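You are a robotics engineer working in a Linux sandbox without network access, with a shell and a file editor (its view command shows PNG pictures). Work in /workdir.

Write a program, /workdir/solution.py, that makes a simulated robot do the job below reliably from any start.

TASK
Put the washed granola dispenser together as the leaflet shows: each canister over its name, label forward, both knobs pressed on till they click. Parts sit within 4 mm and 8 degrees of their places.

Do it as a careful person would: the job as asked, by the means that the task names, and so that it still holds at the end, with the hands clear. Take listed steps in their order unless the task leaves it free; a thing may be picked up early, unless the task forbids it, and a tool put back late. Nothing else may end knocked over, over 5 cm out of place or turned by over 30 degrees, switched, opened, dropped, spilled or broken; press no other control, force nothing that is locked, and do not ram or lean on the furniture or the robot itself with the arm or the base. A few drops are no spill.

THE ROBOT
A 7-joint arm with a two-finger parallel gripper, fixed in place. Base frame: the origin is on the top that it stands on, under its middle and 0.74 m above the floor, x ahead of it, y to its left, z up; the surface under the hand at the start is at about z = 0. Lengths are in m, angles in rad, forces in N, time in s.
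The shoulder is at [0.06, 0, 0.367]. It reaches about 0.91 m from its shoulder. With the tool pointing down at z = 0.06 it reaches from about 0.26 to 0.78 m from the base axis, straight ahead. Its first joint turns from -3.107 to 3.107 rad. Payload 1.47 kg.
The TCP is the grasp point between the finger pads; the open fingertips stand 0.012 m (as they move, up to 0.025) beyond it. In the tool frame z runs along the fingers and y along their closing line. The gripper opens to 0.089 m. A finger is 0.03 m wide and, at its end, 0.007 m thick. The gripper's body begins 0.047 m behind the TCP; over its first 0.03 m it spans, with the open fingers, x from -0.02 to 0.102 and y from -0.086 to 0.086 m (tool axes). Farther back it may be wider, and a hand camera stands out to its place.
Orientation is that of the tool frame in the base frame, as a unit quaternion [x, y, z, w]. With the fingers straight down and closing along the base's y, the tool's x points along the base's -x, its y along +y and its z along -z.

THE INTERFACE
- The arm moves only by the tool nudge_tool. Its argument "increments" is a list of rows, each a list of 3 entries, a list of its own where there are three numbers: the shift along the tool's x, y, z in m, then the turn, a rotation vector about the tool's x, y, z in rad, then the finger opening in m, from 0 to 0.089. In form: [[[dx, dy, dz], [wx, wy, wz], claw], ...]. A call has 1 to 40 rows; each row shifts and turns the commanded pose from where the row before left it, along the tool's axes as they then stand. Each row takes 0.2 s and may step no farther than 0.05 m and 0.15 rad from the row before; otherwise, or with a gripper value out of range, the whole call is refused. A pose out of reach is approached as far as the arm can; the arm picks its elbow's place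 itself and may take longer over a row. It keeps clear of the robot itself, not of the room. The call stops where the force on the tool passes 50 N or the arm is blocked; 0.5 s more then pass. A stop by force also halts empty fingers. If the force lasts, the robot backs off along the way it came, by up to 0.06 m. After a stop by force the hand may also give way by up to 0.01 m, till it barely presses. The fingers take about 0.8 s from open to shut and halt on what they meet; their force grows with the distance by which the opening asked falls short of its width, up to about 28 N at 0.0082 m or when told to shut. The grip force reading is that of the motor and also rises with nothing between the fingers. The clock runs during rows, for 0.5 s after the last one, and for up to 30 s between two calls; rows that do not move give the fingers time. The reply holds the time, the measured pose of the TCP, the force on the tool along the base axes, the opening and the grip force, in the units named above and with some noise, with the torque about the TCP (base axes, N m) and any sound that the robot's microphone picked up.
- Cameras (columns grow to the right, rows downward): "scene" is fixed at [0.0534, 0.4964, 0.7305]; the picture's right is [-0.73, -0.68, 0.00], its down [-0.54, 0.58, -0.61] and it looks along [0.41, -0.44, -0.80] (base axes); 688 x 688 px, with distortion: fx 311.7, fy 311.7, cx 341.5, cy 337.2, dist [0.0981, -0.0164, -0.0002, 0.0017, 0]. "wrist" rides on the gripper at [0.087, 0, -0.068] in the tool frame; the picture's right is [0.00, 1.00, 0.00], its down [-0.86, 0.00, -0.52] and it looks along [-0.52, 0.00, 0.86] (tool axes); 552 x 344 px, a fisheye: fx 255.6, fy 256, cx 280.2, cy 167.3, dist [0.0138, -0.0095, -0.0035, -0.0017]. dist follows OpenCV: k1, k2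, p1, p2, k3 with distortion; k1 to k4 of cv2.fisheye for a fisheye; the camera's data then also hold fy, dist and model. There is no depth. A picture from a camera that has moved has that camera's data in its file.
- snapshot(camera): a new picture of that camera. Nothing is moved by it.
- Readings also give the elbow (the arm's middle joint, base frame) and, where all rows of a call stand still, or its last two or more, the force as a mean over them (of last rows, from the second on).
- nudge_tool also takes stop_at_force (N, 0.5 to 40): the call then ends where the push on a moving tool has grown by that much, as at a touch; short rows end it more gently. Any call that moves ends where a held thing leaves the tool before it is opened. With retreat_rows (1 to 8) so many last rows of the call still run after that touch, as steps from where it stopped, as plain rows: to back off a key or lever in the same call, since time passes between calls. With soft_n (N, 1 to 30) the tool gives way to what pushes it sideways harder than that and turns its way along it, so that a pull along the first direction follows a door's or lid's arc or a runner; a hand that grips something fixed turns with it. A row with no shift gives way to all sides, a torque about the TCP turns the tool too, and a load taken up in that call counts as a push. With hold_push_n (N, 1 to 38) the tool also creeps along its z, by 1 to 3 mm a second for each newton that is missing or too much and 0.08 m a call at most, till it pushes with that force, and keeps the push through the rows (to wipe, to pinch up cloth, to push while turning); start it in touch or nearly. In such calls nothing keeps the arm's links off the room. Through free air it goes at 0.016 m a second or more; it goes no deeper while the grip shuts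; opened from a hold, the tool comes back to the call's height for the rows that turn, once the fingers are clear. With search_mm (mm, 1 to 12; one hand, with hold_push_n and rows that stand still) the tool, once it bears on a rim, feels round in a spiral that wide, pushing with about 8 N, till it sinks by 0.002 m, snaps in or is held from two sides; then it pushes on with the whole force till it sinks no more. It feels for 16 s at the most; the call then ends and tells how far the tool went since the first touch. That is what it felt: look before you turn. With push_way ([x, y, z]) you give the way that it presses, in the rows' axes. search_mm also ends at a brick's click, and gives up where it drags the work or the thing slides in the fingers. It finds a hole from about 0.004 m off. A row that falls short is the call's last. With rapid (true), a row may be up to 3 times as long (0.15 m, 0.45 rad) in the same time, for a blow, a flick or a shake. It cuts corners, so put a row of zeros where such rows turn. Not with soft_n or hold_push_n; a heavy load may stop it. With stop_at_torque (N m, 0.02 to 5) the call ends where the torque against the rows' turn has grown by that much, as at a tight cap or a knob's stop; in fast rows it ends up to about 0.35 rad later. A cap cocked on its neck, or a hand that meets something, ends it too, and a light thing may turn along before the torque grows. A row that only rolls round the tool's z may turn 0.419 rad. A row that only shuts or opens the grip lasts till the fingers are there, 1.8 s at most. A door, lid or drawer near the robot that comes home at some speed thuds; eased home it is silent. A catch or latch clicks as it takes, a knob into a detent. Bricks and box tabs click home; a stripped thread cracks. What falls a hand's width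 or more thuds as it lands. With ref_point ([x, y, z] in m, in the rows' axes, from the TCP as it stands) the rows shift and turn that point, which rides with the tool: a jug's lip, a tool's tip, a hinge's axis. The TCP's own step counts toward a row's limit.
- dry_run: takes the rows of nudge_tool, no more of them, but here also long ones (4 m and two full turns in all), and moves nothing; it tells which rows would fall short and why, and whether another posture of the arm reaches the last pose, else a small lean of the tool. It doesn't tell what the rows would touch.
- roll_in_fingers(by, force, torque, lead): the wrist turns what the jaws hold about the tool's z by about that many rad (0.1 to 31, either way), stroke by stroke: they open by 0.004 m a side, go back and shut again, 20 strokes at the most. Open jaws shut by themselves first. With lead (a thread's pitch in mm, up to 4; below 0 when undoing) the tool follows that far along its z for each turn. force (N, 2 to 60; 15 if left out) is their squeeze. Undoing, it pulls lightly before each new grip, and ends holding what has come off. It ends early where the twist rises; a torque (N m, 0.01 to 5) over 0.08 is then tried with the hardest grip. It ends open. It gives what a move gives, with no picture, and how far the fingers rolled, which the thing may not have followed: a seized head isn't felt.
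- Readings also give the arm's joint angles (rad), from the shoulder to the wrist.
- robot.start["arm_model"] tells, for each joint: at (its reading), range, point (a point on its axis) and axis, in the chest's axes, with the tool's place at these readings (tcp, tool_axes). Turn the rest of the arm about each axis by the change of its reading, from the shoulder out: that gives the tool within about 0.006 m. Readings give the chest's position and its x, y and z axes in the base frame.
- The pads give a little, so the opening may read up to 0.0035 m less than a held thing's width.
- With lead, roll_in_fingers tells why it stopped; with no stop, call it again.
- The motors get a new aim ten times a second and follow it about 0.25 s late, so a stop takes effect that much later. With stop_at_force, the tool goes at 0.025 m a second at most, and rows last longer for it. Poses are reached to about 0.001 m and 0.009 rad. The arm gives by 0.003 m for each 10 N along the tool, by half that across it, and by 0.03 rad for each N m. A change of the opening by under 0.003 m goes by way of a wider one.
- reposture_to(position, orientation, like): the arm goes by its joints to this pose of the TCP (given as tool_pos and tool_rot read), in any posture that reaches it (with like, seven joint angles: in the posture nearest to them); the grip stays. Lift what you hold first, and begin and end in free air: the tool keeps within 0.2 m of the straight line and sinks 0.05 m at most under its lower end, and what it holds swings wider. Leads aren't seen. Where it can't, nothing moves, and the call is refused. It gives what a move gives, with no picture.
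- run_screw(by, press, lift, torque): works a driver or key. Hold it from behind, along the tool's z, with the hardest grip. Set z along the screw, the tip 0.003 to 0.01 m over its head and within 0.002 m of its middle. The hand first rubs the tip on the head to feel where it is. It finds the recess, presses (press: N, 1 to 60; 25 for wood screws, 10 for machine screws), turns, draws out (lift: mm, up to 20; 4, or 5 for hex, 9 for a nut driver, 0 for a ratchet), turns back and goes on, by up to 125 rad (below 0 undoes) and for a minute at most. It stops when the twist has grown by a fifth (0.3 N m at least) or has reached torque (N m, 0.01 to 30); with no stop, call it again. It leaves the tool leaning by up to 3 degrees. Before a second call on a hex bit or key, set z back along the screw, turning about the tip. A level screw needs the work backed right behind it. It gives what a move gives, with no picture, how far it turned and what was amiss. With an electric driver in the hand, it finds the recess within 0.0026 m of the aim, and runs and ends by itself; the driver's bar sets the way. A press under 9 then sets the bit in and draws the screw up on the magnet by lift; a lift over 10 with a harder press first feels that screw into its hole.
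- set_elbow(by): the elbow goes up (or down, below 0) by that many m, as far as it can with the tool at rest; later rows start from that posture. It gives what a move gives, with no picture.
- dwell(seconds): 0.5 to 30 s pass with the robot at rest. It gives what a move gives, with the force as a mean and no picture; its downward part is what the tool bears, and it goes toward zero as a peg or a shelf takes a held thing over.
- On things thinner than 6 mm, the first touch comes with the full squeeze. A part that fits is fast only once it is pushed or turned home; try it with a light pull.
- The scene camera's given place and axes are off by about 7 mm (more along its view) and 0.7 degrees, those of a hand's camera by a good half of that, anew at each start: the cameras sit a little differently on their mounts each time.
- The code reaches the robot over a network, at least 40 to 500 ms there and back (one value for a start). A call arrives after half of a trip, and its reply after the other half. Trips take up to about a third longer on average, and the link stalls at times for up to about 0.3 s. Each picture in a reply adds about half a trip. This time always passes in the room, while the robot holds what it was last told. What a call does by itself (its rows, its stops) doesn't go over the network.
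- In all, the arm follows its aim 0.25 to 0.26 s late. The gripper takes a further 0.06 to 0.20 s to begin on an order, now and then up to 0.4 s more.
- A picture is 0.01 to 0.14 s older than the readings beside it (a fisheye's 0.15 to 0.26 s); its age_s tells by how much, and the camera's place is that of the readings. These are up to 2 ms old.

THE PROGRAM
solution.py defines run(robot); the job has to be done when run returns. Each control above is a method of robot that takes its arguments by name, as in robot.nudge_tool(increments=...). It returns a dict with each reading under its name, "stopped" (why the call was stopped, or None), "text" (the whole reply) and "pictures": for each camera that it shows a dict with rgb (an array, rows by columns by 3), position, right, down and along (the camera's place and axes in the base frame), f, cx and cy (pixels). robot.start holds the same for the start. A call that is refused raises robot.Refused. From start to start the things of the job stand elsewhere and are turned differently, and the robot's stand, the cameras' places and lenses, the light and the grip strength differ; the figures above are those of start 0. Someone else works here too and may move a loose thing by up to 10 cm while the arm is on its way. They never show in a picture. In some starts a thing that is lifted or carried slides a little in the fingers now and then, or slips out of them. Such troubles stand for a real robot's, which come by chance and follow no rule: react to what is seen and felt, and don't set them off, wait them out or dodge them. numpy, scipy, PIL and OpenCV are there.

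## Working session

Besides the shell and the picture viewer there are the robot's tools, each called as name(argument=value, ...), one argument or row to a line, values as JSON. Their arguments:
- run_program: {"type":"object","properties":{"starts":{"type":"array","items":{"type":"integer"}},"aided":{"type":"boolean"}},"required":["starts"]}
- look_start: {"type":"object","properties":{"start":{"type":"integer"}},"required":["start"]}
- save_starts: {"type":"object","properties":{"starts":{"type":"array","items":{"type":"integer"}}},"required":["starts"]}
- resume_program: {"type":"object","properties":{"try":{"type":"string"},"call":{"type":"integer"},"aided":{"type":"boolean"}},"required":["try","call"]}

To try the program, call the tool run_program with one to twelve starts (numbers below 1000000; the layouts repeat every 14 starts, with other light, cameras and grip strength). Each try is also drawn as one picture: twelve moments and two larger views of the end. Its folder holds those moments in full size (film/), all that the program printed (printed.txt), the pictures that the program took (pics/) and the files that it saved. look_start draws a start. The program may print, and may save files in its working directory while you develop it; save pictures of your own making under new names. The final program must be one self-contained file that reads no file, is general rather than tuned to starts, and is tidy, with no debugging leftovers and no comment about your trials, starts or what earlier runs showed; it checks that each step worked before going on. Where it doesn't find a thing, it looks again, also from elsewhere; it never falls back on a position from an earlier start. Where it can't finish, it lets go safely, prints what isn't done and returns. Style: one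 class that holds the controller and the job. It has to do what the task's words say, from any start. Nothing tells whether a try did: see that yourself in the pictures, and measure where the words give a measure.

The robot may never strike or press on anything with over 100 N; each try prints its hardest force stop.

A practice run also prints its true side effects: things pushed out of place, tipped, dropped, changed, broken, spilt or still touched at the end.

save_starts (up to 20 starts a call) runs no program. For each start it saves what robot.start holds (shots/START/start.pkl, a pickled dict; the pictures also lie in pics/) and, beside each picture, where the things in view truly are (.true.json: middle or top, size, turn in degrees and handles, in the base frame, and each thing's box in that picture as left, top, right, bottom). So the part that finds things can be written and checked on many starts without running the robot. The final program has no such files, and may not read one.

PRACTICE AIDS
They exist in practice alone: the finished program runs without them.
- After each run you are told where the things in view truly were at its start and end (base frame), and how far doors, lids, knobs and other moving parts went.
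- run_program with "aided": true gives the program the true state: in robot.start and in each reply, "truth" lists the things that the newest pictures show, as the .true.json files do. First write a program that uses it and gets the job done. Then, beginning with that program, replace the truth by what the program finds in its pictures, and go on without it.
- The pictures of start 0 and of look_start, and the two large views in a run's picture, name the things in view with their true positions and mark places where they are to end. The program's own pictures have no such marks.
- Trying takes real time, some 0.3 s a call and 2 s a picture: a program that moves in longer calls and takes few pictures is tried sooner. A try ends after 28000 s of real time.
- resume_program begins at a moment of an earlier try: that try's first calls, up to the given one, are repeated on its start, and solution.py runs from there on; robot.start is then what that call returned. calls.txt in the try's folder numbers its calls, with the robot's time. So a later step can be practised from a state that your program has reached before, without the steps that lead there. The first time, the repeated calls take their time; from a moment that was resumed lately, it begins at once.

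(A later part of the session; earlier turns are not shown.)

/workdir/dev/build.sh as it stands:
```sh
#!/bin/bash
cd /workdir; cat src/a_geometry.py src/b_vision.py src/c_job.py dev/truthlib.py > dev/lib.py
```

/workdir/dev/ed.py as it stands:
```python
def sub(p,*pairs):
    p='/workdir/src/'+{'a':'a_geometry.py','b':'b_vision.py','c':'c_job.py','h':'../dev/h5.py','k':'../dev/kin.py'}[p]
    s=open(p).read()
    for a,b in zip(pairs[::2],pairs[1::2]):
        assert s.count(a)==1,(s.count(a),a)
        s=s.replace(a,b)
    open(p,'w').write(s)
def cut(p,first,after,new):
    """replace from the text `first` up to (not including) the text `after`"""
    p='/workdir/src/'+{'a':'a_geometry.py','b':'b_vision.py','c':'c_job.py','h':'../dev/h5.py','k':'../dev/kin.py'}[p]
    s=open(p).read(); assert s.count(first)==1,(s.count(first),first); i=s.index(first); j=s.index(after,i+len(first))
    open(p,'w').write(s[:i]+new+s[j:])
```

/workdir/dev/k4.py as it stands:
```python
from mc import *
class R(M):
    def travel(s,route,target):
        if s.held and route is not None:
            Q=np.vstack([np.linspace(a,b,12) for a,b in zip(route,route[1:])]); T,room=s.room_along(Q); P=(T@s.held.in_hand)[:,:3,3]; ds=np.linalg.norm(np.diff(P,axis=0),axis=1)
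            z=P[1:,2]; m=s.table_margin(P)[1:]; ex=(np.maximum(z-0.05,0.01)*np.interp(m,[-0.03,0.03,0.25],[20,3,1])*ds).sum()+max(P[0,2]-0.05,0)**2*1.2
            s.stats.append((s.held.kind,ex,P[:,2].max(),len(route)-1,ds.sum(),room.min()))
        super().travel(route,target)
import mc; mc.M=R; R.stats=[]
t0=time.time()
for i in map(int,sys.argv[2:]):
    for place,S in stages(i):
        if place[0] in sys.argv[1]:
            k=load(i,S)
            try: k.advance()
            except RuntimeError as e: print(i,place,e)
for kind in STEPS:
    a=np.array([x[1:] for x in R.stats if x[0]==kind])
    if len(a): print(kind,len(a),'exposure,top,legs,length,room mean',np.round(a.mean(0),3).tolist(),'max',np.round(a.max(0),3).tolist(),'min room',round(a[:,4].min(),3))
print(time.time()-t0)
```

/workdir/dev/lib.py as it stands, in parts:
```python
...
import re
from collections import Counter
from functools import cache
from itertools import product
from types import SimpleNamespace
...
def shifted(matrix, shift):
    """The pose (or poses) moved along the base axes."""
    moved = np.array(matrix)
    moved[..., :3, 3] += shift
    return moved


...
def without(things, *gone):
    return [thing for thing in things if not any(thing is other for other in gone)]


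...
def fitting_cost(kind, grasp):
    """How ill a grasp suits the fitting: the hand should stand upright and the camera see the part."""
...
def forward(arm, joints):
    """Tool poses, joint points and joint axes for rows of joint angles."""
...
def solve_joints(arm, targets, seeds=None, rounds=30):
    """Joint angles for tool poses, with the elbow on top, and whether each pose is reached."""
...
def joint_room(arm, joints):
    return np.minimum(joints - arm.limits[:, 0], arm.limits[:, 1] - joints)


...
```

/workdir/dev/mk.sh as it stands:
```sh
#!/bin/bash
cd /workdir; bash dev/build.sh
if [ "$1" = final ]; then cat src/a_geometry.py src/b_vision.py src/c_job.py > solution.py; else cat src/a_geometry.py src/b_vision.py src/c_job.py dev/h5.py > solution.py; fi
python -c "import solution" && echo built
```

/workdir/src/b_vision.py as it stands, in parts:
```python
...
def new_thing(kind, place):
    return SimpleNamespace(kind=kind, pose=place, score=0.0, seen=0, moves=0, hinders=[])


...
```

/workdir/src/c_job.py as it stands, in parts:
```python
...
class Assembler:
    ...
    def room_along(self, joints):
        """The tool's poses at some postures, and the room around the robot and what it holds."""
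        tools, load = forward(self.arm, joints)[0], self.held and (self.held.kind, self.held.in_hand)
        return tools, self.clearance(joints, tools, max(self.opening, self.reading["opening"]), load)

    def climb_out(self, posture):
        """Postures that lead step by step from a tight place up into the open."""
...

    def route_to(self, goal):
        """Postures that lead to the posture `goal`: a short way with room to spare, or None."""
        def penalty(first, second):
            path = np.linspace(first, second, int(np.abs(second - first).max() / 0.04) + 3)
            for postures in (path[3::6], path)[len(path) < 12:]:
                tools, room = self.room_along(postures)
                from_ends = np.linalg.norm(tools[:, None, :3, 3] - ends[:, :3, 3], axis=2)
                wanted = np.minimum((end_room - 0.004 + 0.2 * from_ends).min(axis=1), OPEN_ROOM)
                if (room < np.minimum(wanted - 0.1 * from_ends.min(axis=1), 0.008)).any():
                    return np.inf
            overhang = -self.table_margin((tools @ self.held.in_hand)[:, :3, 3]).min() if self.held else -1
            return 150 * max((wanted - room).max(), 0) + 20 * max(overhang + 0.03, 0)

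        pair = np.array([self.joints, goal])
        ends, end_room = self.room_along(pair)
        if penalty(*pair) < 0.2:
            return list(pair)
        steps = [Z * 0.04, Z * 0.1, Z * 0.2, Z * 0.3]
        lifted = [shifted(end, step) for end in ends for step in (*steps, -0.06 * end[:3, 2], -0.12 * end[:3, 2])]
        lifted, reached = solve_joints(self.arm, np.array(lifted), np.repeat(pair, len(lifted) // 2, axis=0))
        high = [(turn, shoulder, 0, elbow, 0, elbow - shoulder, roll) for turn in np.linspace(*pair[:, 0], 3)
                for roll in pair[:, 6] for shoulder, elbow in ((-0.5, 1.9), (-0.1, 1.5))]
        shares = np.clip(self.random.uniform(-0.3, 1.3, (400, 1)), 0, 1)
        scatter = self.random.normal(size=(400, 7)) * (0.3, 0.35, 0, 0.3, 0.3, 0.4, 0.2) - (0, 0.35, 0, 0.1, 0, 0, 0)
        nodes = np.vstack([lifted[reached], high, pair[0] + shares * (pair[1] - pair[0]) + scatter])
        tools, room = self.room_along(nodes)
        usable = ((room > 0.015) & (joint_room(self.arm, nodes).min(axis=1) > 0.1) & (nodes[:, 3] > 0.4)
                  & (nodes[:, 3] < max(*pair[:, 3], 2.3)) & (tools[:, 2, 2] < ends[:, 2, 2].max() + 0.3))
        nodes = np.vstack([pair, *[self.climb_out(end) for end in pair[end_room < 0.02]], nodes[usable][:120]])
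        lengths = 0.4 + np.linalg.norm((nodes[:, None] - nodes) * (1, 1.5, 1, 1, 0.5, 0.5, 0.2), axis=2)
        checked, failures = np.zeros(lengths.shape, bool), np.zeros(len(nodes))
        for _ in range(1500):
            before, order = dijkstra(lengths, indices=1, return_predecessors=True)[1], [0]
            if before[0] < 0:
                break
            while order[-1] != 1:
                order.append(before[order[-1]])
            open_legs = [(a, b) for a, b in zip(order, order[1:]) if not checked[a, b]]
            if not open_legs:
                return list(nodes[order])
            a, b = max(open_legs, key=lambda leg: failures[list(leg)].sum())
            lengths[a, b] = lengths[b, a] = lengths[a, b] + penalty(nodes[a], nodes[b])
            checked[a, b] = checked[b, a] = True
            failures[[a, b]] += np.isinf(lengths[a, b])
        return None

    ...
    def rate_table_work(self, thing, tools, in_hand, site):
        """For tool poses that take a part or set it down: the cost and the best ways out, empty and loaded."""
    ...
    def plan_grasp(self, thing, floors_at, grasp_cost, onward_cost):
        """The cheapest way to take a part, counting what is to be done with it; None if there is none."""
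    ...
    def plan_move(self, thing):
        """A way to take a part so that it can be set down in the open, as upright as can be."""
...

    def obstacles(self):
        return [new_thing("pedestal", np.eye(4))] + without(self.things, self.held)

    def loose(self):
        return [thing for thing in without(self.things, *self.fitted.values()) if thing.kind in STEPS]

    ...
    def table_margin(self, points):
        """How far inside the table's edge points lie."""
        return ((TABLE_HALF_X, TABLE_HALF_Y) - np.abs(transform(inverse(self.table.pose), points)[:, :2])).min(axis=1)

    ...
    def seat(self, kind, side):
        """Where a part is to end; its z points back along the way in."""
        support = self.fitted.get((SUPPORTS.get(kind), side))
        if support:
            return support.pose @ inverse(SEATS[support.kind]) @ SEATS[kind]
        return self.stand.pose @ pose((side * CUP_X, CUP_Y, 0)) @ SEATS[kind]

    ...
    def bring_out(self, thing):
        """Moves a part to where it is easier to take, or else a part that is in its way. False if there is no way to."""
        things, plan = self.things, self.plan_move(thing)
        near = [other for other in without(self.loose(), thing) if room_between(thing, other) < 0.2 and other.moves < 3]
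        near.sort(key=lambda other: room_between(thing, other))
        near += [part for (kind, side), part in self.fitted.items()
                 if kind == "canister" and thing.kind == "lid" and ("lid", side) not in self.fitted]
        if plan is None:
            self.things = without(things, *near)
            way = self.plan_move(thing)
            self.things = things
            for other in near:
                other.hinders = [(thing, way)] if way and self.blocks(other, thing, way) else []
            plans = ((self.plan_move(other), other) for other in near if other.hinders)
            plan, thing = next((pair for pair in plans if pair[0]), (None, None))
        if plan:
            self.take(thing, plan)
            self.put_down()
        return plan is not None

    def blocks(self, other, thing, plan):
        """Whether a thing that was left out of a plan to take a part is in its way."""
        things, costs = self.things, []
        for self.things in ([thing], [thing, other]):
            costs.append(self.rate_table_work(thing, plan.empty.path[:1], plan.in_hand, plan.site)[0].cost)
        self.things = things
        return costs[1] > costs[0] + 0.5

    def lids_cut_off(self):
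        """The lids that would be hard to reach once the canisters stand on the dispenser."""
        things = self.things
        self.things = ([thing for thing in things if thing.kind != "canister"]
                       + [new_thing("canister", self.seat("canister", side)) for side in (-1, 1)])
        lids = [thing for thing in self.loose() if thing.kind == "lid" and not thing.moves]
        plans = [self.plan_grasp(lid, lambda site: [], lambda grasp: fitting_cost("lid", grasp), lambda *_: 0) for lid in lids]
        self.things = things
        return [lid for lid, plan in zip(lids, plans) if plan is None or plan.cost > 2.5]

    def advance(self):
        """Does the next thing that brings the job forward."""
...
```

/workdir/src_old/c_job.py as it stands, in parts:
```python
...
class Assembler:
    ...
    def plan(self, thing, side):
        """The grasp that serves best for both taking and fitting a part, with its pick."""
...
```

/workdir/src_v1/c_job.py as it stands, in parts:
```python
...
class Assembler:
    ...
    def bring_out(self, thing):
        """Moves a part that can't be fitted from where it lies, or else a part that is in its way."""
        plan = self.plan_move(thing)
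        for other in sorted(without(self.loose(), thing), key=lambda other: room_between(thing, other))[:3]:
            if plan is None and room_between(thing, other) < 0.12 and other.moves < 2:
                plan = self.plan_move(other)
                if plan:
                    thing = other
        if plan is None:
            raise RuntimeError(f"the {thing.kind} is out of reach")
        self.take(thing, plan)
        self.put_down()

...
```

```bash
cd /workdir; cat src/b_vision.py
```

```text
# ---------------------------------------------------------------- how the things look

def ring(half_x, half_y, z, corner=0.0, centre=(0, 0), steps=4):
    """Corners of a level rectangle in mm, rounded by the radius `corner`."""
    points = []
    for k, (sx, sy) in enumerate(((1, 1), (-1, 1), (-1, -1), (1, -1))):
        for angle in (k + np.linspace(0, 1, steps + 1 if corner else 1)) * np.pi / 2:
            points.append([centre[0] + sx * (half_x - corner) + corner * np.cos(angle),
                           centre[1] + sy * (half_y - corner) + corner * np.sin(angle), z])
    return np.array(points)


def square(half, z, corner=0.0):
    return ring(half, half, z, corner)


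def disc(radius, z):
    return ring(radius, radius, z, radius, steps=6)


def block(*limits):
    return np.array(list(product(*np.reshape(limits, (3, 2)))), float)


def turned(points, axis, angle):
    return transform(pose(turn=axis * angle), points)


def walls(*levels, corner=0.0):
    """The four walls of a square tube with levels (inner half, outer half, height)."""
    points = np.vstack([outline for inner, outer, z in levels
                        for outline in (square(inner, z), square(outer, z, corner))])
    wall = points[points[:, 0] > np.abs(points[:, 1]) - 1e-6]
    return [turned(wall, Z, k * np.pi / 2) for k in range(4)]


def upright(half_x, y, low, high):
    """Corners of a rectangle that faces the front."""
    return np.array([[-half_x, y, low], [half_x, y, low], [half_x, y, high], [-half_x, y, high]], float)


def planes_of(corners):
    return np.unique(ConvexHull(corners).equations.round(6), axis=0)


def stacked(solids):
    """The planes of convex solids as one array, and where each solid's planes begin."""
    return np.concatenate(solids), np.cumsum([0] + [len(planes) for planes in solids[:-1]])


def facing(model, eyes, chosen=slice(None)):
    """Which edge points can show as edges from eyes given in the thing's frame."""
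    first, second = (eyes @ faces.T > (faces * model.points[chosen]).sum(axis=1)
                     for faces in model.faces[:, chosen])
    return (first ^ second) | (((first & second) | model.clear) & ~model.smooth[chosen])


def make_model(solids, marks=(), shade=(), colour=None, clear=False, spacing=3.0):
    """Edge points of a thing made of convex solids (given by their corners, in mm).

    `marks` are printed outlines with the way they face, `shade` are solids that only hide,
    and `colour` names a colour and points that show it. A clear thing hides nothing."""
    lines = [(a, b, way, way) for outline, way in marks for a, b in zip(outline, np.roll(outline, 1, axis=0))]
    for corners in solids:
        hull = ConvexHull(corners)
        for k, neighbours in enumerate(hull.neighbors):
            for other in neighbours[neighbours > k]:
                if hull.equations[k, :3] @ hull.equations[other, :3] < 0.999:
                    a, b = hull.points[np.intersect1d(hull.simplices[k], hull.simplices[other])]
                    lines.append((a, b, hull.equations[k, :3], hull.equations[other, :3]))
    samples = [(a + (b - a) * (k + 0.5) / count, unit(b - a), first, second) for a, b, first, second in lines
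               for count in [round(np.linalg.norm(b - a) / spacing + 0.05)] for k in range(count)]
    points, tangents, first, second = np.array(samples, float).transpose(1, 0, 2)
    bend = (first * second).sum(axis=1)
    printed, smooth = bend > 0.9995, (bend > 0.9) & (bend <= 0.9995)
    planes, starts = stacked([planes_of(corners) for corners in (*solids, *shade)])
    out = unit(first + second)
    angles = np.linspace(0, 2 * np.pi, 16, endpoint=False)[:, None, None] + 0.1
    around = points + 0.3 * (np.cos(angles) * out + np.sin(angles) * np.cross(out, tangents))
    buried = (np.maximum.reduceat(around @ planes[:, :3].T + planes[:, 3], starts, axis=2) < 0).any(axis=2)
    share = buried.mean(axis=0)
    keep = printed | np.where(smooth, ~buried[0], (np.abs(share - 0.5) > 0.04) & (share < 0.9))
    model = SimpleNamespace(
        points=points[keep] * MM, tangents=tangents[keep], faces=np.stack([first, second])[:, keep],
        smooth=smooth[keep], clear=clear, corners=np.concatenate(solids) * MM,
        solids=[planes_of(corners * MM) for corners in (shade if clear else (*solids, *shade))], colour=colour)
    random = np.random.default_rng(0)
    shows = facing(model, unit(random.normal(size=(100, 3)) + Z)).mean(axis=0)
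    model.order = np.argsort(random.random(len(shows)) / (shows + 0.02))
    return model


def prism(*outlines):
    return np.vstack(outlines)


def stand_model():
    solids = [prism(ring(144.3, 72.9, 0.6, 8), ring(144.3, 72.9, 10.9, 8))]
    marks, shade = [], [block(-17, 17, 35, 66, 0, 122), block(-98, 98, 32, 52, 106, 122)]
    for x in (-CUP_X / MM, CUP_X / MM):
        cup = [*walls((31.2, 33.3, 101.3), (31.2, 33.3, 134.8)), *walls((26, 31.2, 101.3), (26, 31.2, 113.8)),
               block(-16, 16, 31.2, 33.3, 134.8, 158.6)]
        solids += [corners + (x, CUP_Y / MM, 0) for corners in cup]
        shade.append(block(x - 45, x + 45, -53.5, 38.4, 10, 13))
        marks += [(ring(45.1, 46.2, 13.3, centre=(x, -7.6)), Z), (upright(30, -35.6, 101.8, 127.4) + X * x, -Y)]
        marks += [(ring(36, 2, 13.3, centre=(x, 12 * k - 43.6)), Z) for k in range(7)]
    return make_model(solids, marks, shade, spacing=5)


def housing_model():
    inner, outer, top = 26.15, 28.9, 50.1
    solids = [block(side * inner, side * outer, -outer, outer, 0, top) for side in (-1, 1)]
    for wall in ((inner, outer), (-inner, -outer)):
        solids.append(block(-inner, inner, *wall, 0, 21))
        for side in (-1, 1):
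            solids.append(block(side * 4.6, side * inner, *wall, 21, 37.6))
            solids.append(prism(block(side * 4.6, side * inner, *wall, 37.6, 37.6),
                                block(side * 8, side * inner, *wall, top, top)))
    return make_model(solids)


def wheel_model():
    vanes = [turned(block(4, 21.9, -23.9, 23.9, -0.8, 0.8), Y, k * np.pi / 3) for k in range(6)]
    shaft, hub = (turned(prism(disc(radius, front), disc(radius, back)), X, -np.pi / 2)
                  for radius, front, back in ((3.5, -49.3, 29.5), (6, -23.9, 23.9)))
    return make_model([*vanes, shaft], shade=[hub], colour=("red", ring(8, 16, 0)))


MODELS = {
    "stand": stand_model(),
    "table": make_model([block(-650, 650, -348, 348, -20, 0)], spacing=12),
    "leaflet": make_model([np.array([[x, y, z] for x in (-210, 210) for y, z in ((0, 0), (142, 264), (142, 260))])],
                          spacing=12),
    "spout": make_model([*walls((24.4, 28.85, 28.5), (24.4, 28.85, 38.4), corner=3),
                         *walls((14.4, 16.3, 0), (24.4, 25.4, 28.5), corner=1)], colour=("dark", square(17, 30))),
    "housing": housing_model(),
    "wheel": wheel_model(),
    "knob": make_model([prism(disc(17.45, 1), *[disc(14.45 + 3 * np.cos(bend), 18.6 + 3 * np.sin(bend))
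                                                  for bend in np.linspace(0, np.pi / 2, 5)])],
                       [(disc(11.2, 21.8), Z)], colour=("dark", disc(14, 10)), spacing=2.5),
    "canister": make_model([prism(square(51.75, 48.6, 7), square(51.75, 135.3, 7)),
                            prism(square(51.75, 48.6, 7), square(26, 12.4, 2)),
                            prism(square(31.85, 0), square(31.85, 12.6))],
                           [(upright(40, -52.3, 70.2, 115.1), -Y), (square(49.6, 135.3, 5), Z)],
                           colour=("label", upright(28, -52, 78, 107)), clear=True, spacing=5),
    "lid": make_model([prism(square(52.85, 7.8, 8.5), square(52.85, 10.4, 8.5)),
                       prism(square(48.4, 0, 6.8), square(48.4, 7.8, 6.8)), prism(disc(11.9, 10.4), disc(11.9, 30.7))],
                      colour=("dark", square(32, 8))),
}


# In how many turns a thing looks nearly the same, and the score that it mostly gets when it is there.
LOOK_ALIKE = {"stand": 2, "housing": 4, "wheel": 2, "canister": 4}
USUAL_SCORE = {"table": 0.5, "stand": 0.75, "leaflet": 0.5,
               "spout": 0.55, "housing": 0.65, "wheel": 0.7, "knob": 0.68, "canister": 0.52, "lid": 0.72}
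# How much better than its last place in the fingers another has to fit, to show that a part has slid.
SLIDE_PROOF = {"spout": 0.1, "housing": 0.1, "wheel": 0.03, "knob": 0.1, "canister": 0.1, "lid": 0.1}


def middle_of(kind):
    return np.zeros(3) if kind == "wheel" else Z * MODELS[kind].corners[:, 2].max() / 2


def resting(kind, *turns):
    """A pose in which a part lies on the table, its middle over the origin; turns are in degrees."""
    place = np.eye(4)
    for axis, degrees in turns:
        place = pose(turn=axis * np.radians(degrees)) @ place
    low = transform(place, MODELS[kind].corners)[:, 2].min()
    return shifted(place, -transform(place, middle_of(kind)) * (1, 1, 0) - Z * low * (bool(turns) or kind == "wheel"))


# The ways in which each part can lie: the upright one first.
RESTS = {kind: [resting(kind)] + [resting(kind, *turns) for turns in others] for kind, others in {
    "table": [], "stand": [], "leaflet": [],
    "wheel": [[(X, -70.6)]],
    "spout": [[(Y, 66.2)], [(Y, 180)]],
    "housing": [[(X, 90)], [(Y, 90)], [(X, 180)]],
    "knob": [[(Y, 90)], [(Y, 180)]],
    "canister": [[(Z, 90 * k), (X, 90)] for k in range(4)] + [[(X, 180)]],
    "lid": [[(X, 154.4)], [(Z, 45), (X, 161.5)], [(X, 180)]]}.items()}
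# Ways in which a fallen part may lie, too unsteady to set it down in.
TIPPED = {"canister": [resting("canister", (Z, 90 * k), (X, 68.5)) for k in range(4)]}


# ---------------------------------------------------------------- pictures

FIELD = 1.03
DIRECTIONS = 8


def camera_pose(picture):
    return pose_from_axes(picture["position"], unit(picture["right"]), unit(picture["down"]), unit(picture["along"]))


def contrast_weight(contrast):
    """From 0 for grain to 1 for a clear edge; `contrast` is the relative change for each pixel."""
    contrast = np.maximum(contrast - 0.008, 0)
    return contrast / (contrast + 0.02)


def edge_maps(rgb):
    """For each direction, how much nearer than its surroundings each pixel is to an edge that runs square to it."""
    image = np.log(cv2.GaussianBlur(rgb, (0, 0), 0.8) + 20)
    dx, dy = (cv2.Sobel(image, cv2.CV_32F, *order, scale=1 / 8) for order in ((1, 0), (0, 1)))
    angles = np.arange(DIRECTIONS) * np.pi / DIRECTIONS
    slopes = [np.sqrt(((dx * float(np.cos(a)) + dy * float(np.sin(a))) ** 2).mean(axis=2)) for a in angles]
    maps = []
    for k, angle in enumerate(angles):
        line = np.zeros((3, 3), np.uint8)
        column, row = round(np.cos(angle)), round(np.sin(angle))
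        line[1 + row, 1 + column] = line[1 - row, 1 - column] = 1
        crest = slopes[k] >= cv2.dilate(slopes[k], line)
        thin = crest * contrast_weight(slopes[k] - 1.3 * slopes[k - DIRECTIONS // 2])
        maps.append(np.max([share * cv2.dilate(thin, cv2.getStructuringElement(cv2.MORPH_ELLIPSE, (size, size)))
                            for size, share in ((1, 1), (3, 0.9), (5, 0.65), (7, 0.3))], axis=0))
    return np.array([127 * (near - cv2.blur(near, (25, 25))) for near in maps]).astype(np.int8)


def make_view(picture, tool, opening, mount_error):
    rgb = picture["rgb"].astype(np.float32)
    hand = np.concatenate([finger_boxes(opening), palm_boxes(opening)[:4]]) + np.array([[-1.5], [1.5]]) * MM
    return SimpleNamespace(
        rgb=rgb, edges=edge_maps(rgb), given=camera_pose(picture), camera=camera_pose(picture) @ mount_error,
        focal=(float(picture["f"]), float(picture["fy"])), dist=[float(k) for k in picture["dist"]],
        centre=(float(picture["cx"]), float(picture["cy"])), tool=tool, hand=box_solids(hand))


def box_solids(solids):
    return [np.column_stack([np.vstack([np.eye(3), -np.eye(3)]), np.concatenate([-high, low])])
            for low, high in solids]


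def pixels_of(view, x, y, z):
    """Columns and rows of points in the camera's frame, and whether they are in the picture."""
    radius = np.sqrt(x * x + y * y) + 1e-9
    angle = np.minimum(np.arctan2(radius, z), 1.3)
    squared, (k1, k2, k3, k4) = angle * angle, view.dist[:4]
    scale = angle * (1 + squared * (k1 + squared * (k2 + squared * (k3 + squared * k4)))) / radius
    column, row = x * scale * view.focal[0] + view.centre[0], y * scale * view.focal[1] + view.centre[1]
    height, width = view.rgb.shape[:2]
    return column, row, (angle < FIELD) & (column > 4) & (column < width - 5) & (row > 4) & (row < height - 5)


def project(view, points):
    column, row, inside = pixels_of(view, *transform(inverse(view.camera), points).T)
    return np.stack([column, row], axis=-1), inside


def hidden(points, eye, place, solids):
    """Which points are hidden from the eye by convex solids that stand at a pose."""
    if not len(solids) or not len(points):
        return np.zeros(len(points), bool)
    planes, starts = stacked(solids)
    points, eye = transform(inverse(place), points), transform(inverse(place), eye)
    outside = points @ planes[:, :3].T + planes[:, 3] + 0.15 * MM
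    rate = unit(eye - points) @ planes[:, :3].T + 1e-12
    reach = -outside / rate
    enter = np.maximum(np.maximum.reduceat(np.where(rate < 0, reach, -np.inf), starts, axis=1), 0)
    leave = np.minimum.reduceat(np.where(rate > 0, reach, np.inf), starts, axis=1)
    return ((leave > enter) & (enter < np.linalg.norm(eye - points, axis=1, keepdims=True))).any(axis=1)


def in_sight(view, points, others):
    """Which points the picture shows, past the hand, the robot's foot and other things."""
    seen = project(view, points)[1]
    screens = [(view.tool, view.hand), (np.eye(4), box_solids(PEDESTAL))]
    for place, solids in screens + [(thing.pose, MODELS[thing.kind].solids) for thing in others]:
        seen[seen] = ~hidden(points[seen], view.camera[:3, 3], place, solids)
    return seen


def visible_edges(view, kind, place, others):
    """Indices of the edge points of a thing that a picture shows."""
    model, eye = MODELS[kind], view.camera[:3, 3]
    chosen = np.flatnonzero(facing(model, transform(inverse(place), eye)))
    points = transform(place, model.points[chosen])
    clear = (points[:, 2] > -0.002) & ~hidden(points, eye, place, model.solids)
    return chosen[clear][in_sight(view, points[clear], others)]


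def edge_scores(view, kind, places, chosen):
    """For many poses: the summed evidence of the chosen edge points, and how many could show."""
    model = MODELS[kind]
    local = (inverse(view.camera).astype(np.float32)[:3] @ places).transpose(1, 0, 2)
    x, y, z = local @ np.vstack([model.points[chosen].T, np.ones(len(chosen))]).astype(np.float32)
    dx, dy, dz = local[..., :3] @ model.tangents[chosen].T.astype(np.float32)
    column, row, inside = pixels_of(view, x, y, z)
    distance = np.sqrt(x * x + y * y + z * z)
    receding = (dz + (x * dx + y * dy + z * dz) / distance) / (z + distance + 1e-6)
    direction = np.arctan2(dx - x * receding, y * receding - dy) * (DIRECTIONS / np.pi) + (DIRECTIONS + 0.5)
< truncated lines 294-296 >
...           + (column + 0.5).astype(np.int32))
    shown = inside & facing(model, -(local[..., :3] * local[..., 3:]).sum(axis=0), chosen)
    return (view.edges.take(index, mode="clip") * shown).sum(axis=1) / 127, shown.sum(axis=1)


def nearest_edges(view, pixels, normals, reach):
    """How far along each normal the likeliest edge lies, in pixels, and its weight."""
    steps = np.arange(-reach - 2.5, reach + 2.6, 0.25)
    profile = 0
    for side in (-1, 0, 1):
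        grid = pixels[:, None] + steps[:, None] * normals[:, None] + side * (normals[:, None, ::-1] * (1, -1))
        profile = profile + cv2.remap(view.rgb, grid.astype(np.float32), None, cv2.INTER_CUBIC) / 3
    slope = 4 * np.sqrt((gaussian_filter1d(profile, 2.5, axis=1, order=1) ** 2).mean(axis=2))
    weight = contrast_weight(slope / (profile.mean(axis=2) + 20))
    crest = (slope > np.roll(slope, 1, axis=1)) & (slope >= np.roll(slope, -1, axis=1)) & (np.abs(steps) <= reach)
    best = np.clip((crest * weight * np.exp(-(steps / reach) ** 2)).argmax(axis=1), 1, len(steps) - 2)
    each = np.arange(len(best))
    before, top, after = (slope[each, best + k] for k in (-1, 0, 1))
    fraction = np.clip(0.5 * (before - after) / np.minimum(before - 2 * top + after, -1e-9), -0.5, 0.5)
    return steps[best] + 0.25 * fraction, weight[each, best] * crest[each, best]


def freedom(axes, shifts, turns, pivot):
    """Likely small motions, as twists: shifts along and turns about the columns of `axes` through a pivot."""
    axes = np.asarray(axes)[:3, :3].T
    return np.vstack([np.hstack([np.reshape(shifts, (-1, 1)) * axes, np.zeros((3, 3))]),
                      np.reshape(turns, (-1, 1)) * np.hstack([np.cross(pivot, axes), axes])])


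CAMERA_PLAY = freedom(np.eye(3), [0.005] * 3, [0.008] * 3, np.zeros(3))


def twisted(twists):
    """The motions (4 x 4) of twists."""
    generators = generators_of(twists)
    motion = term = np.eye(4)
    for k in range(1, 10):
        term = term @ generators / k
        motion = motion + term
    return motion


def refine(views, things, freedoms, others=(), camera_freedom=None, reaches=(3, 2.5, 2, 1.5, 1.5)):
    """Moves things within their freedoms till their edges meet those in the pictures.

    Each thing gets its new pose, a score from 0 to 1 and the number of its edge points that
    were in sight. With `camera_freedom` the camera's seat is fitted too, and its change returned."""
    bases = [*freedoms, np.zeros((6, 6)) if camera_freedom is None else camera_freedom]
    starts, cameras = [thing.pose for thing in things], [view.camera for view in views]
    amounts = np.zeros((len(bases), 6))
    for turn, reach in enumerate(reaches):
        if turn in (0, 2):
            chosen = [[visible_edges(view, thing.kind, thing.pose, [t for t in (*things, *others) if t is not thing])
                       for view in views] for thing in things]
        rows, offsets, weights = [np.zeros((0, amounts.size))], [[]], [[]]
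        for k, thing in enumerate(things):
            model, evidence = MODELS[thing.kind], 0
            for view, indices in zip(views, chosen[k]):
                if len(indices) < 4:
                    continue
                points = transform(thing.pose, model.points[indices])
                pixels = project(view, points)[0]
                slopes = np.stack([project(view, points + 1e-5 * axis)[0] - pixels for axis in np.eye(3)], 2) / 1e-5
                along = (slopes @ (model.tangents[indices] @ thing.pose[:3, :3].T)[..., None])[..., 0]
                normals = unit(along[:, ::-1] * (1, -1))
                offset, weight = nearest_edges(view, pixels, normals, reach)
                pull = (normals[:, None] @ slopes)[:, 0]
                row = np.zeros((len(indices), len(bases), 6))
                row[:, k] = np.hstack([pull, np.cross(points, pull)]) @ bases[k].T
                pull, points = pull @ view.camera[:3, :3], transform(inverse(view.camera), points)
                row[:, -1] = -np.hstack([pull, np.cross(points, pull)]) @ bases[-1].T
                rows.append(row.reshape(len(row), -1))
                offsets.append(offset)
                weights.append(weight)
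                evidence += (weight * np.exp(-0.5 * offset ** 2)).sum()
            thing.seen = sum(len(indices) for indices in chosen[k])
            thing.score = evidence / (thing.seen + 10)
        rows, offsets, weights = np.concatenate(rows), np.concatenate(offsets), np.concatenate(weights)
        step = np.zeros(amounts.size)
        for _ in range(4):
            trust = weights / (1 + ((offsets - rows @ step) / (0.3 * reach)) ** 2)
            step = np.linalg.solve(rows.T * trust @ rows + np.eye(amounts.size),
                                   rows.T @ (trust * offsets) - amounts.ravel())
        amounts += step.reshape(amounts.shape)
        motions = [twisted(amount @ basis) for amount, basis in zip(amounts, bases)]
        for thing, start, motion in zip(things, starts, motions):
            thing.pose = motion @ start
        for view, camera in zip(views, cameras):
            view.camera = camera @ motions[-1]
    return twisted(amounts[-1] @ bases[-1])


def colours_at(views, points, others):
    """Mean log colour (red, green, blue) at points, over the pictures that show them, near ones first."""
    total, weight = np.zeros(3), 1e-9
    for view in views:
        seen = points[in_sight(view, points, others)]
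        if len(seen):
            pixels = project(view, seen)[0]
            column, row = np.rint(pixels).astype(int).T
            area = cv2.contourArea(cv2.convexHull(pixels.astype(np.float32)))
            total, weight = total + area * np.log(view.rgb[row, column] + 10).mean(axis=0), weight + area
    return total / weight


def tint(views, thing, others):
    """How clearly, from 0 to 1, a thing shows the colours that it should."""
    name, points = MODELS[thing.kind].colour or (None, disc(0, 0))
    red, green, blue = colours_at(views, transform(thing.pose, points * MM), others)
    if name == "dark":
        around = transform(pose(thing.pose[:3, 3] * (1, 1, 0)), disc(1.9 * size_of(thing.kind) / MM, 0) * MM)
        clear = min((colours_at(views, around, others)[1] - green - 0.3) / 0.4, 1)
    else:
        clear = {"red": (red - green - 0.2) / 0.3, "label": (green - blue) / 0.2, None: 1}[name]
    if thing.kind == "knob":
        cap, socket = (colours_at(views, transform(thing.pose, disc(8, z) * MM), [thing, *others])[1] for z in (22.2, 0.5))
        clear *= np.clip(0.5 + ((cap or green + 0.3) - (socket or green + 0.3)) / 0.5, 0, 1)
    return float(np.clip(clear, 0, 1))


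def colour_credit(views, thing, others):
    return 0.5 + 0.5 * tint(views, thing, others)


def sift(views, kind, places, stages, sight=None, order=None):
    """Sifts poses by their edges in stages of (edge points used, poses kept), and gives the best first.

    `sight` tells for each picture which of the poses it shows, `order` which edge points to use."""
    places, kept, first = np.asarray(places, np.float32), np.arange(len(places)), 0
    evidence, shown = np.zeros(len(places)), np.zeros(len(places))
    for count, keep in stages:
        for k, view in enumerate(views):
            chosen = (MODELS[kind].order if order is None else order[k])[first:count]
            batch = kept if sight is None else kept[sight[k][kept]]
            for part in np.array_split(batch, len(batch) * len(chosen) // 16000 + 1):
                found, tried = edge_scores(view, kind, places[part], chosen)
                evidence[part] += found
                shown[part] += tried
        kept, first = kept[np.argsort(-evidence[kept] / (shown[kept] + 0.25 * count + 1e-3))[:keep]], count
    return kept


def new_thing(kind, place):
    return SimpleNamespace(kind=kind, pose=place, score=0.0, seen=0, moves=0, hinders=[])


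def size_of(kind):
    return np.linalg.norm(MODELS[kind].points - middle_of(kind), axis=1).mean()


def on_table(place, shift=0.004, turn=0.08, lift=0.0, tilt=0.0):
    return freedom(np.eye(3), (shift, shift, lift), (tilt, tilt, turn), place[:3, 3])


def likeness(thing):
    """About 1 for a thing that is there, under 0.6 for one that is not."""
    return thing.score / USUAL_SCORE[thing.kind]


def fit_near(views, kind, starts, steps, counts, play, others, tries=1):
    """The best fit from a grid of poses round each start: `counts` times each twist of `steps`, both ways.

    The likeliest few poses are refined within the freedom `play`."""
    amounts = np.array(list(product(*[range(-count, count + 1) for count in counts])))
    amounts = amounts[np.argsort(np.abs(amounts).sum(axis=1), kind="stable")]
    motions, shuffle, fits = twisted(amounts @ steps), np.random.default_rng(0).permutation, []
    for start in starts:
        order = [shuffle(visible_edges(view, kind, start, others)) for view in views]
        ranked = sift(views, kind, motions @ start, ((50, len(motions) // 8 + 20), (400, 300)), order=order)
        for _ in range(tries):
            if len(ranked):
                fits.append(new_thing(kind, motions[ranked[0]] @ start))
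                refine(views, fits[-1:], [play], others, reaches=(3, 2.5, 2, 1.5, 1.5) if play.any() else ())
                ranked = ranked[np.abs(amounts[ranked] - amounts[ranked[0]]).max(axis=1) > 2]
    return max(fits, key=likeness)


def rolls_of(kind, place):
    """The poses in which a part may be when its axis is at a pose: a wheel's vanes may stand at any turn."""
    return [place @ pose(turn=Y * np.radians(roll)) for roll in ((0, -12, 12, -24, 24) if kind == "wheel" else (0,))]


def look_alikes(kind):
    """The turns of a thing, in its own frame, that hardly change its outline."""
    if kind == "knob":
        return [np.eye(4), pose(2 * middle_of(kind), Y * np.pi)]
    return spins(LOOK_ALIKE.get(kind, 1))[:LOOK_ALIKE.get(kind, 1) // SYMMETRY[kind] or 1]


def best_look_alike(views, kind, place, play, others):
    """Refines a thing in each of the turns in which it looks nearly the same, and gives the best."""
    variants = [new_thing(kind, place @ turn) for turn in look_alikes(kind)]
    for thing in variants:
        refine(views, [thing], [play], others, reaches=(2.5, 2, 1.5))
        thing.score *= colour_credit(views, thing, others)
    return max(variants, key=likeness)


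def fit_on_table(views, kind, place, step, others):
    """Fits a thing that lies on the table from a rough pose."""
    loose = 0.0 if abs(place[2, 2]) > 0.999 else 1.0
    play = on_table(place, lift=0.001 * loose, tilt=0.03 * loose)
    rough = fit_near(views, kind, [place], on_table(place, step / 3, step / 3 / size_of(kind)),
                     (3, 3, 0, 0, 0, 0 if kind == "knob" and not loose else 3), 0 * play, others)
    return best_look_alike(views, kind, rough.pose, play, others)


def fit_leaning(views, thing, others):
    """The fit of a fallen thing, or a clearly better one in which it leans on something."""
    kind, middle = thing.kind, transform(thing.pose, middle_of(thing.kind))
    near = sorted(views, key=lambda view: -len(visible_edges(view, kind, thing.pose, others))
                  / np.linalg.norm(view.camera[:3, 3] - middle))[:3]
    step, play = size_of(kind) / 16, freedom(np.eye(3), [0.003] * 3, [0.06] * 3, middle)
    rough = fit_near(near, kind, [shifted(thing.pose, Z * 2 * step)], freedom(np.eye(3), [step] * 3, [0.08] * 3, middle),
                     (4, 4, 2, 5, 5, 2), play, others, tries=3)
    leaning = best_look_alike(views, kind, rough.pose, play, others)
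    return leaning if likeness(leaning) > max(likeness(thing) + 0.12, 0.75) else thing


def find(views, kind, cells, step, others, rests=None, yaws=None, tries=4):
    """The likeliest things of a kind that lie over the given table points, best first."""
    radius, turns = size_of(kind), []
    for rest in rests or RESTS[kind][:1]:
        low, high = yaws or (0, 2 * np.pi / (SYMMETRY[kind] if abs(rest[2, 2]) > 0.999 else 1))
        count = int((high - low) * radius / (1.3 * step)) + 1
        turns += [pose(turn=Z * yaw) @ rest for yaw in np.linspace(low, high, count, endpoint=False)]
    sight = np.array([in_sight(view, cells + Z * (0.015 + middle_of(kind)[2]), others) for view in views])
    cells, sight, left = cells[sight.any(axis=0)], sight[:, sight.any(axis=0)], [np.zeros((0, 4, 4))]
    for turn in turns if len(cells) else ():
        places = shifted(np.tile(turn.astype(np.float32), (len(cells), 1, 1)), cells)
        left.append(places[sift(views, kind, places, ((20, len(cells) // 12 + 50), (80, 60)), sight)])
    left, found = np.concatenate(left).astype(float), []
    middles = left[:, :3, :3] @ middle_of(kind) + left[:, :3, 3]
    order = sift(views, kind, left, ((400, len(left)),), [in_sight(view, middles + Z * 0.015, others) for view in views])
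    while len(order) and len(found) < tries:
        found.append(fit_on_table(views, kind, left[order[0]], step, others))
        apart = np.linalg.norm(middles[order] - middles[order[0]], axis=1) > max(0.6 * radius, 0.015)
        order = order[apart | (left[order, :3, 2] @ left[order[0], :3, 2] < 0.5)]
    return sorted(found, key=lambda thing: -thing.score)


def calibrate(views, stand, others):
    """Fits the stand and the camera's true seat on the hand to the pictures, and gives that seat's error."""
    corners, sightings = box_points(HULLS["stand"][:3], 1), []
    for view in views:
        seen = fit_near([view], "stand", [stand.pose], on_table(stand.pose, 0.0025, 0.015, lift=0.005),
                        (6, 6, 3, 0, 0, 2), on_table(stand.pose, lift=0.004, tilt=0.01), others)
        if seen.score > 0.5 and seen.seen > 400:
            sightings.append((view.camera, transform(inverse(view.camera) @ seen.pose, corners)))

    def gaps(amounts):
        error, place = twisted(amounts[:6] @ CAMERA_PLAY), twisted(amounts[6:] @ on_table(stand.pose)) @ stand.pose
        misses = [transform(camera @ error, points) - transform(place, corners) for camera, points in sightings]
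        return np.concatenate([np.ravel(misses) / 0.004, amounts])

    best = least_squares(gaps, np.zeros(12), loss="soft_l1").x
    stand.pose = twisted(best[6:] @ on_table(stand.pose)) @ stand.pose
    for view in views:
        view.camera = view.camera @ twisted(best[:6] @ CAMERA_PLAY)
    refine(views, [stand], [on_table(stand.pose)], others, CAMERA_PLAY, reaches=(3, 3, 2.5, 2, 1.5, 1.5))
    return inverse(views[0].given) @ views[0].camera


def redness(views, points, others):
    red, green, _ = colours_at(views, points, others)
    return red - green


def table_grid(place, half_x, half_y, step):
    """Points on the table round a pose."""
    xs, ys = (np.arange(-half, half + step / 2, step) for half in (half_x, half_y))
    grid = np.stack(np.meshgrid(xs, ys, [0.0]), axis=-1).reshape(-1, 3)
    return transform(pose(place[:3, 3] * (1, 1, 0), Z * yaw_of(place)), grid)
```

```bash
cd /workdir && cp -r src src_v5 && cd dev && cat > /tmp/e.py <<'EOF'
from ed import *
sub('c','''            overhang = -self.table_margin((tools @ self.held.in_hand)[:, :3, 3]).min() if self.held else -1
            return 150 * max((wanted - room).max(), 0) + 20 * max(overhang + 0.03, 0)
''','''            length = np.linalg.norm(np.diff(tools[:, :3, 3], axis=0), axis=1).sum()
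            return 150 * max((wanted - room).max(), 0) + length * self.fall_risk(tools).mean()
''',
'''    def route_to(self, goal):
        """Postures that lead to the posture `goal`: a short way with room to spare, or None."""
''','''    def fall_risk(self, tools):
        """The cost for each metre of carrying a part at some poses: it should stay low and well over the table."""
        if not self.held:
            return np.zeros(len(tools))
        places = (tools @ self.held.in_hand)[:, :3, 3]
        return np.maximum(places[:, 2] - 0.05, 0.01) * np.interp(self.table_margin(places), [-0.03, 0.03, 0.25], [240, 36, 12])

    def waypoints(self, pair):
        """Postures in the open through which a way between a pair of postures may lead."""
        ends, shares = forward(self.arm, pair)[0], np.clip(self.random.uniform(-0.3, 1.3, (400, 1)), 0, 1)
        blends = pair[0] + shares * (pair[1] - pair[0])
        steps = [Z * 0.04, Z * 0.1, Z * 0.2, Z * 0.3]
        lifted = [shifted(end, step) for end in ends for step in (*steps, -0.06 * end[:3, 2], -0.12 * end[:3, 2])]
        level = forward(self.arm, blends[:80 if self.held else 0])[0]
        level[:, :2, 3] += self.random.normal(size=(len(level), 2)) * 0.08
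        level[:, 2, 3] = self.random.uniform(ends[:, 2, 3].min(), ends[:, 2, 3].max() + 0.05, len(level))
        near, reached = solve_joints(self.arm, np.array([*lifted, *level]),
                                     np.vstack([np.repeat(pair, len(lifted) // 2, axis=0), blends[:len(level)]]))
        high = [(turn, shoulder, 0, elbow, 0, elbow - shoulder, roll) for turn in np.linspace(*pair[:, 0], 3)
                for roll in pair[:, 6] for shoulder, elbow in ((-0.5, 1.9), (-0.1, 1.5))]
        scatter = self.random.normal(size=(400, 7)) * (0.3, 0.35, 0, 0.3, 0.3, 0.4, 0.2) - (0, 0.35, 0, 0.1, 0, 0, 0)
        nodes = np.vstack([near[reached], high, blends + scatter])
        tools, room = self.room_along(nodes)
        usable = ((room > 0.015) & (joint_room(self.arm, nodes).min(axis=1) > 0.1) & (nodes[:, 3] > 0.4)
                  & (nodes[:, 3] < max(*pair[:, 3], 2.3)) & (tools[:, 2, 2] < ends[:, 2, 2].max() + 0.3))
        return nodes[usable][:120 + len(level) // 2]

    def route_to(self, goal):
        """Postures that lead to the posture `goal`: a short way with room to spare, or None."""
''')
cut('c','''        steps = [Z * 0.04, Z * 0.1, Z * 0.2, Z * 0.3]
        lifted = [shifted(end, step) for end in ends for step in (*steps, -0.06 * end[:3, 2], -0.12 * end[:3, 2])]
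        lifted, reached''','        checked, failures =','''        nodes = np.vstack([pair, *[self.climb_out(end) for end in pair[end_room < 0.02]], self.waypoints(pair)])
        tools = forward(self.arm, nodes)[0]
        efforts = 0.4 + np.linalg.norm((nodes[:, None] - nodes) * (1, 1.5, 1, 1, 0.5, 0.5, 0.2), axis=2)
        places, risks = tools[:, :3, 3], self.fall_risk(tools)
        lengths = efforts + np.linalg.norm(places[:, None] - places, axis=2) * (risks[:, None] + risks) / 2
''')
sub('c','lengths[a, b] = lengths[b, a] = lengths[a, b] + penalty(nodes[a], nodes[b])','lengths[a, b] = lengths[b, a] = efforts[a, b] + penalty(nodes[a], nodes[b])',
'if penalty(*pair) < 0.2:','if penalty(*pair) < 0.4:')
# things swapping
sub('c','''    def obstacles(self):
''','''    @contextmanager
    def supposing(self, things):
        """For planning: as if only these things were there."""
        known, self.things = self.things, things
        try:
            yield
        finally:
            self.things = known

    def obstacles(self):
''',
'things, plan = self.things, self.plan_move(thing)\n','plan = self.plan_move(thing)\n',
'''            self.things = without(things, *near)
            way = self.plan_move(thing)
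            self.things = things
''','''            with self.supposing(without(self.things, *near)):
                way = self.plan_move(thing)
''',
'''        things, costs = self.things, []
        for self.things in ([thing], [thing, other]):
            costs.append(self.rate_table_work(thing, plan.empty.path[:1], plan.in_hand, plan.site)[0].cost)
        self.things = things
        return costs[1] > costs[0] + 0.5
''','''        def cost_among(*things):
            with self.supposing(things):
                return self.rate_table_work(thing, plan.empty.path[:1], plan.in_hand, plan.site)[0].cost

        return cost_among(thing, other) > cost_among(thing) + 0.5
''')
cut('c','''        things = self.things
        self.things = ([thing for thing in things''','        return [lid for lid, plan','''        lids = [thing for thing in self.loose() if thing.kind == "lid" and not thing.moves]
        canisters = [new_thing("canister", self.seat("canister", side)) for side in (-1, 1)]
        with self.supposing([thing for thing in self.things if thing.kind != "canister"] + canisters):
            plans = [self.plan_grasp(lid, lambda site: [], lambda grasp: fitting_cost("lid", grasp), lambda *_: 0)
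                     for lid in lids]
''')
sub('a','from collections import Counter\n','from collections import Counter\nfrom contextlib import contextmanager\n')
EOF
PYTHONPATH=. python /tmp/e.py && bash build.sh && (python k4.py spout,housing,wheel,knob,canister,lid 0 2 3 7 > k1.txt 2>&1 & python k4.py spout,housing,wheel,knob,canister,lid 8 9 10 > k2.txt 2>&1; wait; cat k1.txt k2.txt)
```

```text
spout 8 exposure,top,legs,length,room mean [0.035, 0.173, 2.0, 0.232, 0.011] max [0.041, 0.195, 2.0, 0.322, 0.011] min room 0.011
housing 8 exposure,top,legs,length,room mean [0.039, 0.201, 2.0, 0.259, 0.023] max [0.069, 0.224, 2.0, 0.462, 0.024] min room 0.013
wheel 8 exposure,top,legs,length,room mean [0.056, 0.237, 2.0, 0.25, 0.028] max [0.069, 0.242, 2.0, 0.277, 0.03] min room 0.023
knob 8 exposure,top,legs,length,room mean [0.036, 0.155, 1.5, 0.289, 0.028] max [0.049, 0.19, 2.0, 0.337, 0.03] min room 0.021
canister 7 exposure,top,legs,length,room mean [0.042, 0.226, 1.714, 0.274, 0.03] max [0.047, 0.227, 2.0, 0.312, 0.03] min room 0.03
lid 9 exposure,top,legs,length,room mean [0.15, 0.378, 2.556, 0.606, 0.024] max [0.203, 0.437, 3.0, 0.742, 0.03] min room 0.012
67.67697930335999
spout 6 exposure,top,legs,length,room mean [0.035, 0.18, 2.0, 0.22, 0.011] max [0.041, 0.2, 2.0, 0.246, 0.011] min room 0.01
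housing 6 exposure,top,legs,length,room mean [0.041, 0.201, 1.833, 0.263, 0.021] max [0.07, 0.269, 2.0, 0.407, 0.024] min room 0.006
wheel 6 exposure,top,legs,length,room mean [0.065, 0.25, 2.0, 0.295, 0.021] max [0.079, 0.286, 2.0, 0.34, 0.03] min room 0.003
knob 6 exposure,top,legs,length,room mean [0.026, 0.15, 1.167, 0.221, 0.03] max [0.043, 0.15, 2.0, 0.397, 0.03] min room 0.029
canister 4 exposure,top,legs,length,room mean [0.047, 0.228, 1.75, 0.297, 0.03] max [0.065, 0.235, 2.0, 0.397, 0.03] min room 0.03
lid 8 exposure,top,legs,length,room mean [0.133, 0.346, 2.125, 0.561, 0.024] max [0.185, 0.401, 3.0, 0.808, 0.03] min room 0.005
54.69147324562073
```

```bash
cd /workdir/dev && (python kin.py 0 1 2 3 4 5 6 > k1.txt 2>&1 & python kin.py 7 8 9 10 11 12 13 > k2.txt 2>&1; wait; cat k1.txt k2.txt | cut -c1-260); sed -i 's/^CHAOS=.*/CHAOS={}/; s/^UNTIL=.*/UNTIL=None/' h5.py; bash mk.sh
```

```text
0  sp0.8/0 sp1.0/8 ho0.4/0 hoB1.6/0 wh1.0/7 wh1.7/7 kn1.6/56 kn3.4/24 caC1.0/15 ca0.7/0 liA0.8/16 liA1.7/40 {'The dispenser is put together.': 1} bad 1 13s
1  sp0.8/0 sp0.9/0 ho0.5/7 ho1.0/15 wh1.0/8 wh1.3/7 kn1.7/56 kn3.2/15 caC1.6/0>put li4.7/40>put caA0.7/0 ca0.9/0 li1.1/32 li1.6/15 {'The dispenser is put together.': 1} bad 0 33s
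2  sp0.8/0 sp1.0/0 ho0.4/0 ho1.5/15 wh1.0/8 wh1.4/15 kn1.7/48 kn3.8/32 caA0.8/7 ca0.7/0 liC1.0/15 li2.3/48 {'The dispenser is put together.': 1} bad 0 18s
3  sp0.8/0 sp0.8/0 ho0.6/8 ho0.8/7 wh1.0/7 whB1.7/19 kn1.7/48 kn1.7/55 caC0.7/0 ca0.7/0 liA0.9/15 liB1.2/32 {'The dispenser is put together.': 1} bad 0 17s
4  sp0.8/0 sp1.3/15 ho0.5/7 ho2.0/24 wh1.0/7 wh1.1/8 kn1.8/48 kn2.1/48 li3.8/32>put caA0.7/0 ca1.6/15 liB0.2/0 liC0.5/15 {'The dispenser is put together.': 1} bad 1 26s
5  sp1.0/0 ho3.4/7>put spA8.3/40>put sp1.2/7 ho0.4/0 ho0.6/7 wh1.0/7 whC3.1/34 kn2.3/48 kn4.2/31 caC0.7/0 caC0.8/0 li0.3/7 liC0.7/15 {'The dispenser is put together.': 1} bad 1 30s
6  sp0.8/0 sp1.0/7 ho0.5/7 ca2.9/0>put ho1.7/15 wh1.0/7 wh1.3/7 kn2.4/47 ca5.7/0>put kn1.8/48 liB3.9/24>put ca0.7/0 ca0.7/0 liB0.3/7 li1.4/24 {'The dispenser is put together.': 1} bad 1 66s
7  sp0.9/0 sp3.1/24 ho0.4/0 ho0.4/0 wh1.0/7 whA1.7/19 kn1.7/56 kn3.8/32 liA3.2/32>put caA1.3/15 caA0.7/0 liB0.1/0 liA0.7/15 {'The dispenser is put together.': 1} bad 0 18s
8  sp0.9/0 sp1.4/15 ho0.4/0 ho3.7/40 wh1.0/7 whB2.8/17 kn1.8/47 kn3.6/15 ca1.4/24 ca0.8/7 liB1.3/24 liA1.9/40 {'The dispenser is put together.': 1} bad 0 18s
9  sp0.8/0 sp1.0/7 ho0.4/0 ho1.0/15 wh1.0/7 whD2.4/34 kn1.8/48 kn2.2/48 liC2.8/32>put li4.0/48>put caA0.7/0 ca0.7/0 liA0.1/0 liC0.5/15 {'The dispenser is put together.': 1} bad 1 21s
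10  sp0.8/0 sp1.0/8 ho0.5/8 hoB1.5/0 wh1.0/7 whB1.8/19 kn1.8/48 kn2.5/40 liB3.1/32>put caC0.7/0 ca1.0/15 liC0.2/0 liB0.3/7 {'The dispenser is put together.': 1} bad 0 19s
11  sp1.0/7 sp1.0/7 ho1.3/7 hoB4.5/24 wh1.0/8 whD2.8/34 kn2.2/48 kn3.8/32 caA0.7/0 ca0.7/0 li0.5/15 liC2.5/31 {'The dispenser is put together.': 1} bad 0 18s
12  sp1.0/0 sp1.2/7 ho2.0/40 hoC6.5/24 wh1.0/7 whD2.4/34 kn2.0/48 kn4.2/32 caA0.7/0 ca0.7/0 li0.3/7 liC1.0/16 {'The dispenser is put together.': 1} bad 0 18s
13  sp0.8/0 sp0.9/0 ho0.7/8 hoB1.5/0 wh1.0/7 whB1.7/19 kn1.7/56 kn2.1/48 liA4.4/31>put caB0.7/0 caC0.8/7 liC0.3/7 liA1.4/24 {'The dispenser is put together.': 1} bad 0 24s
built
```

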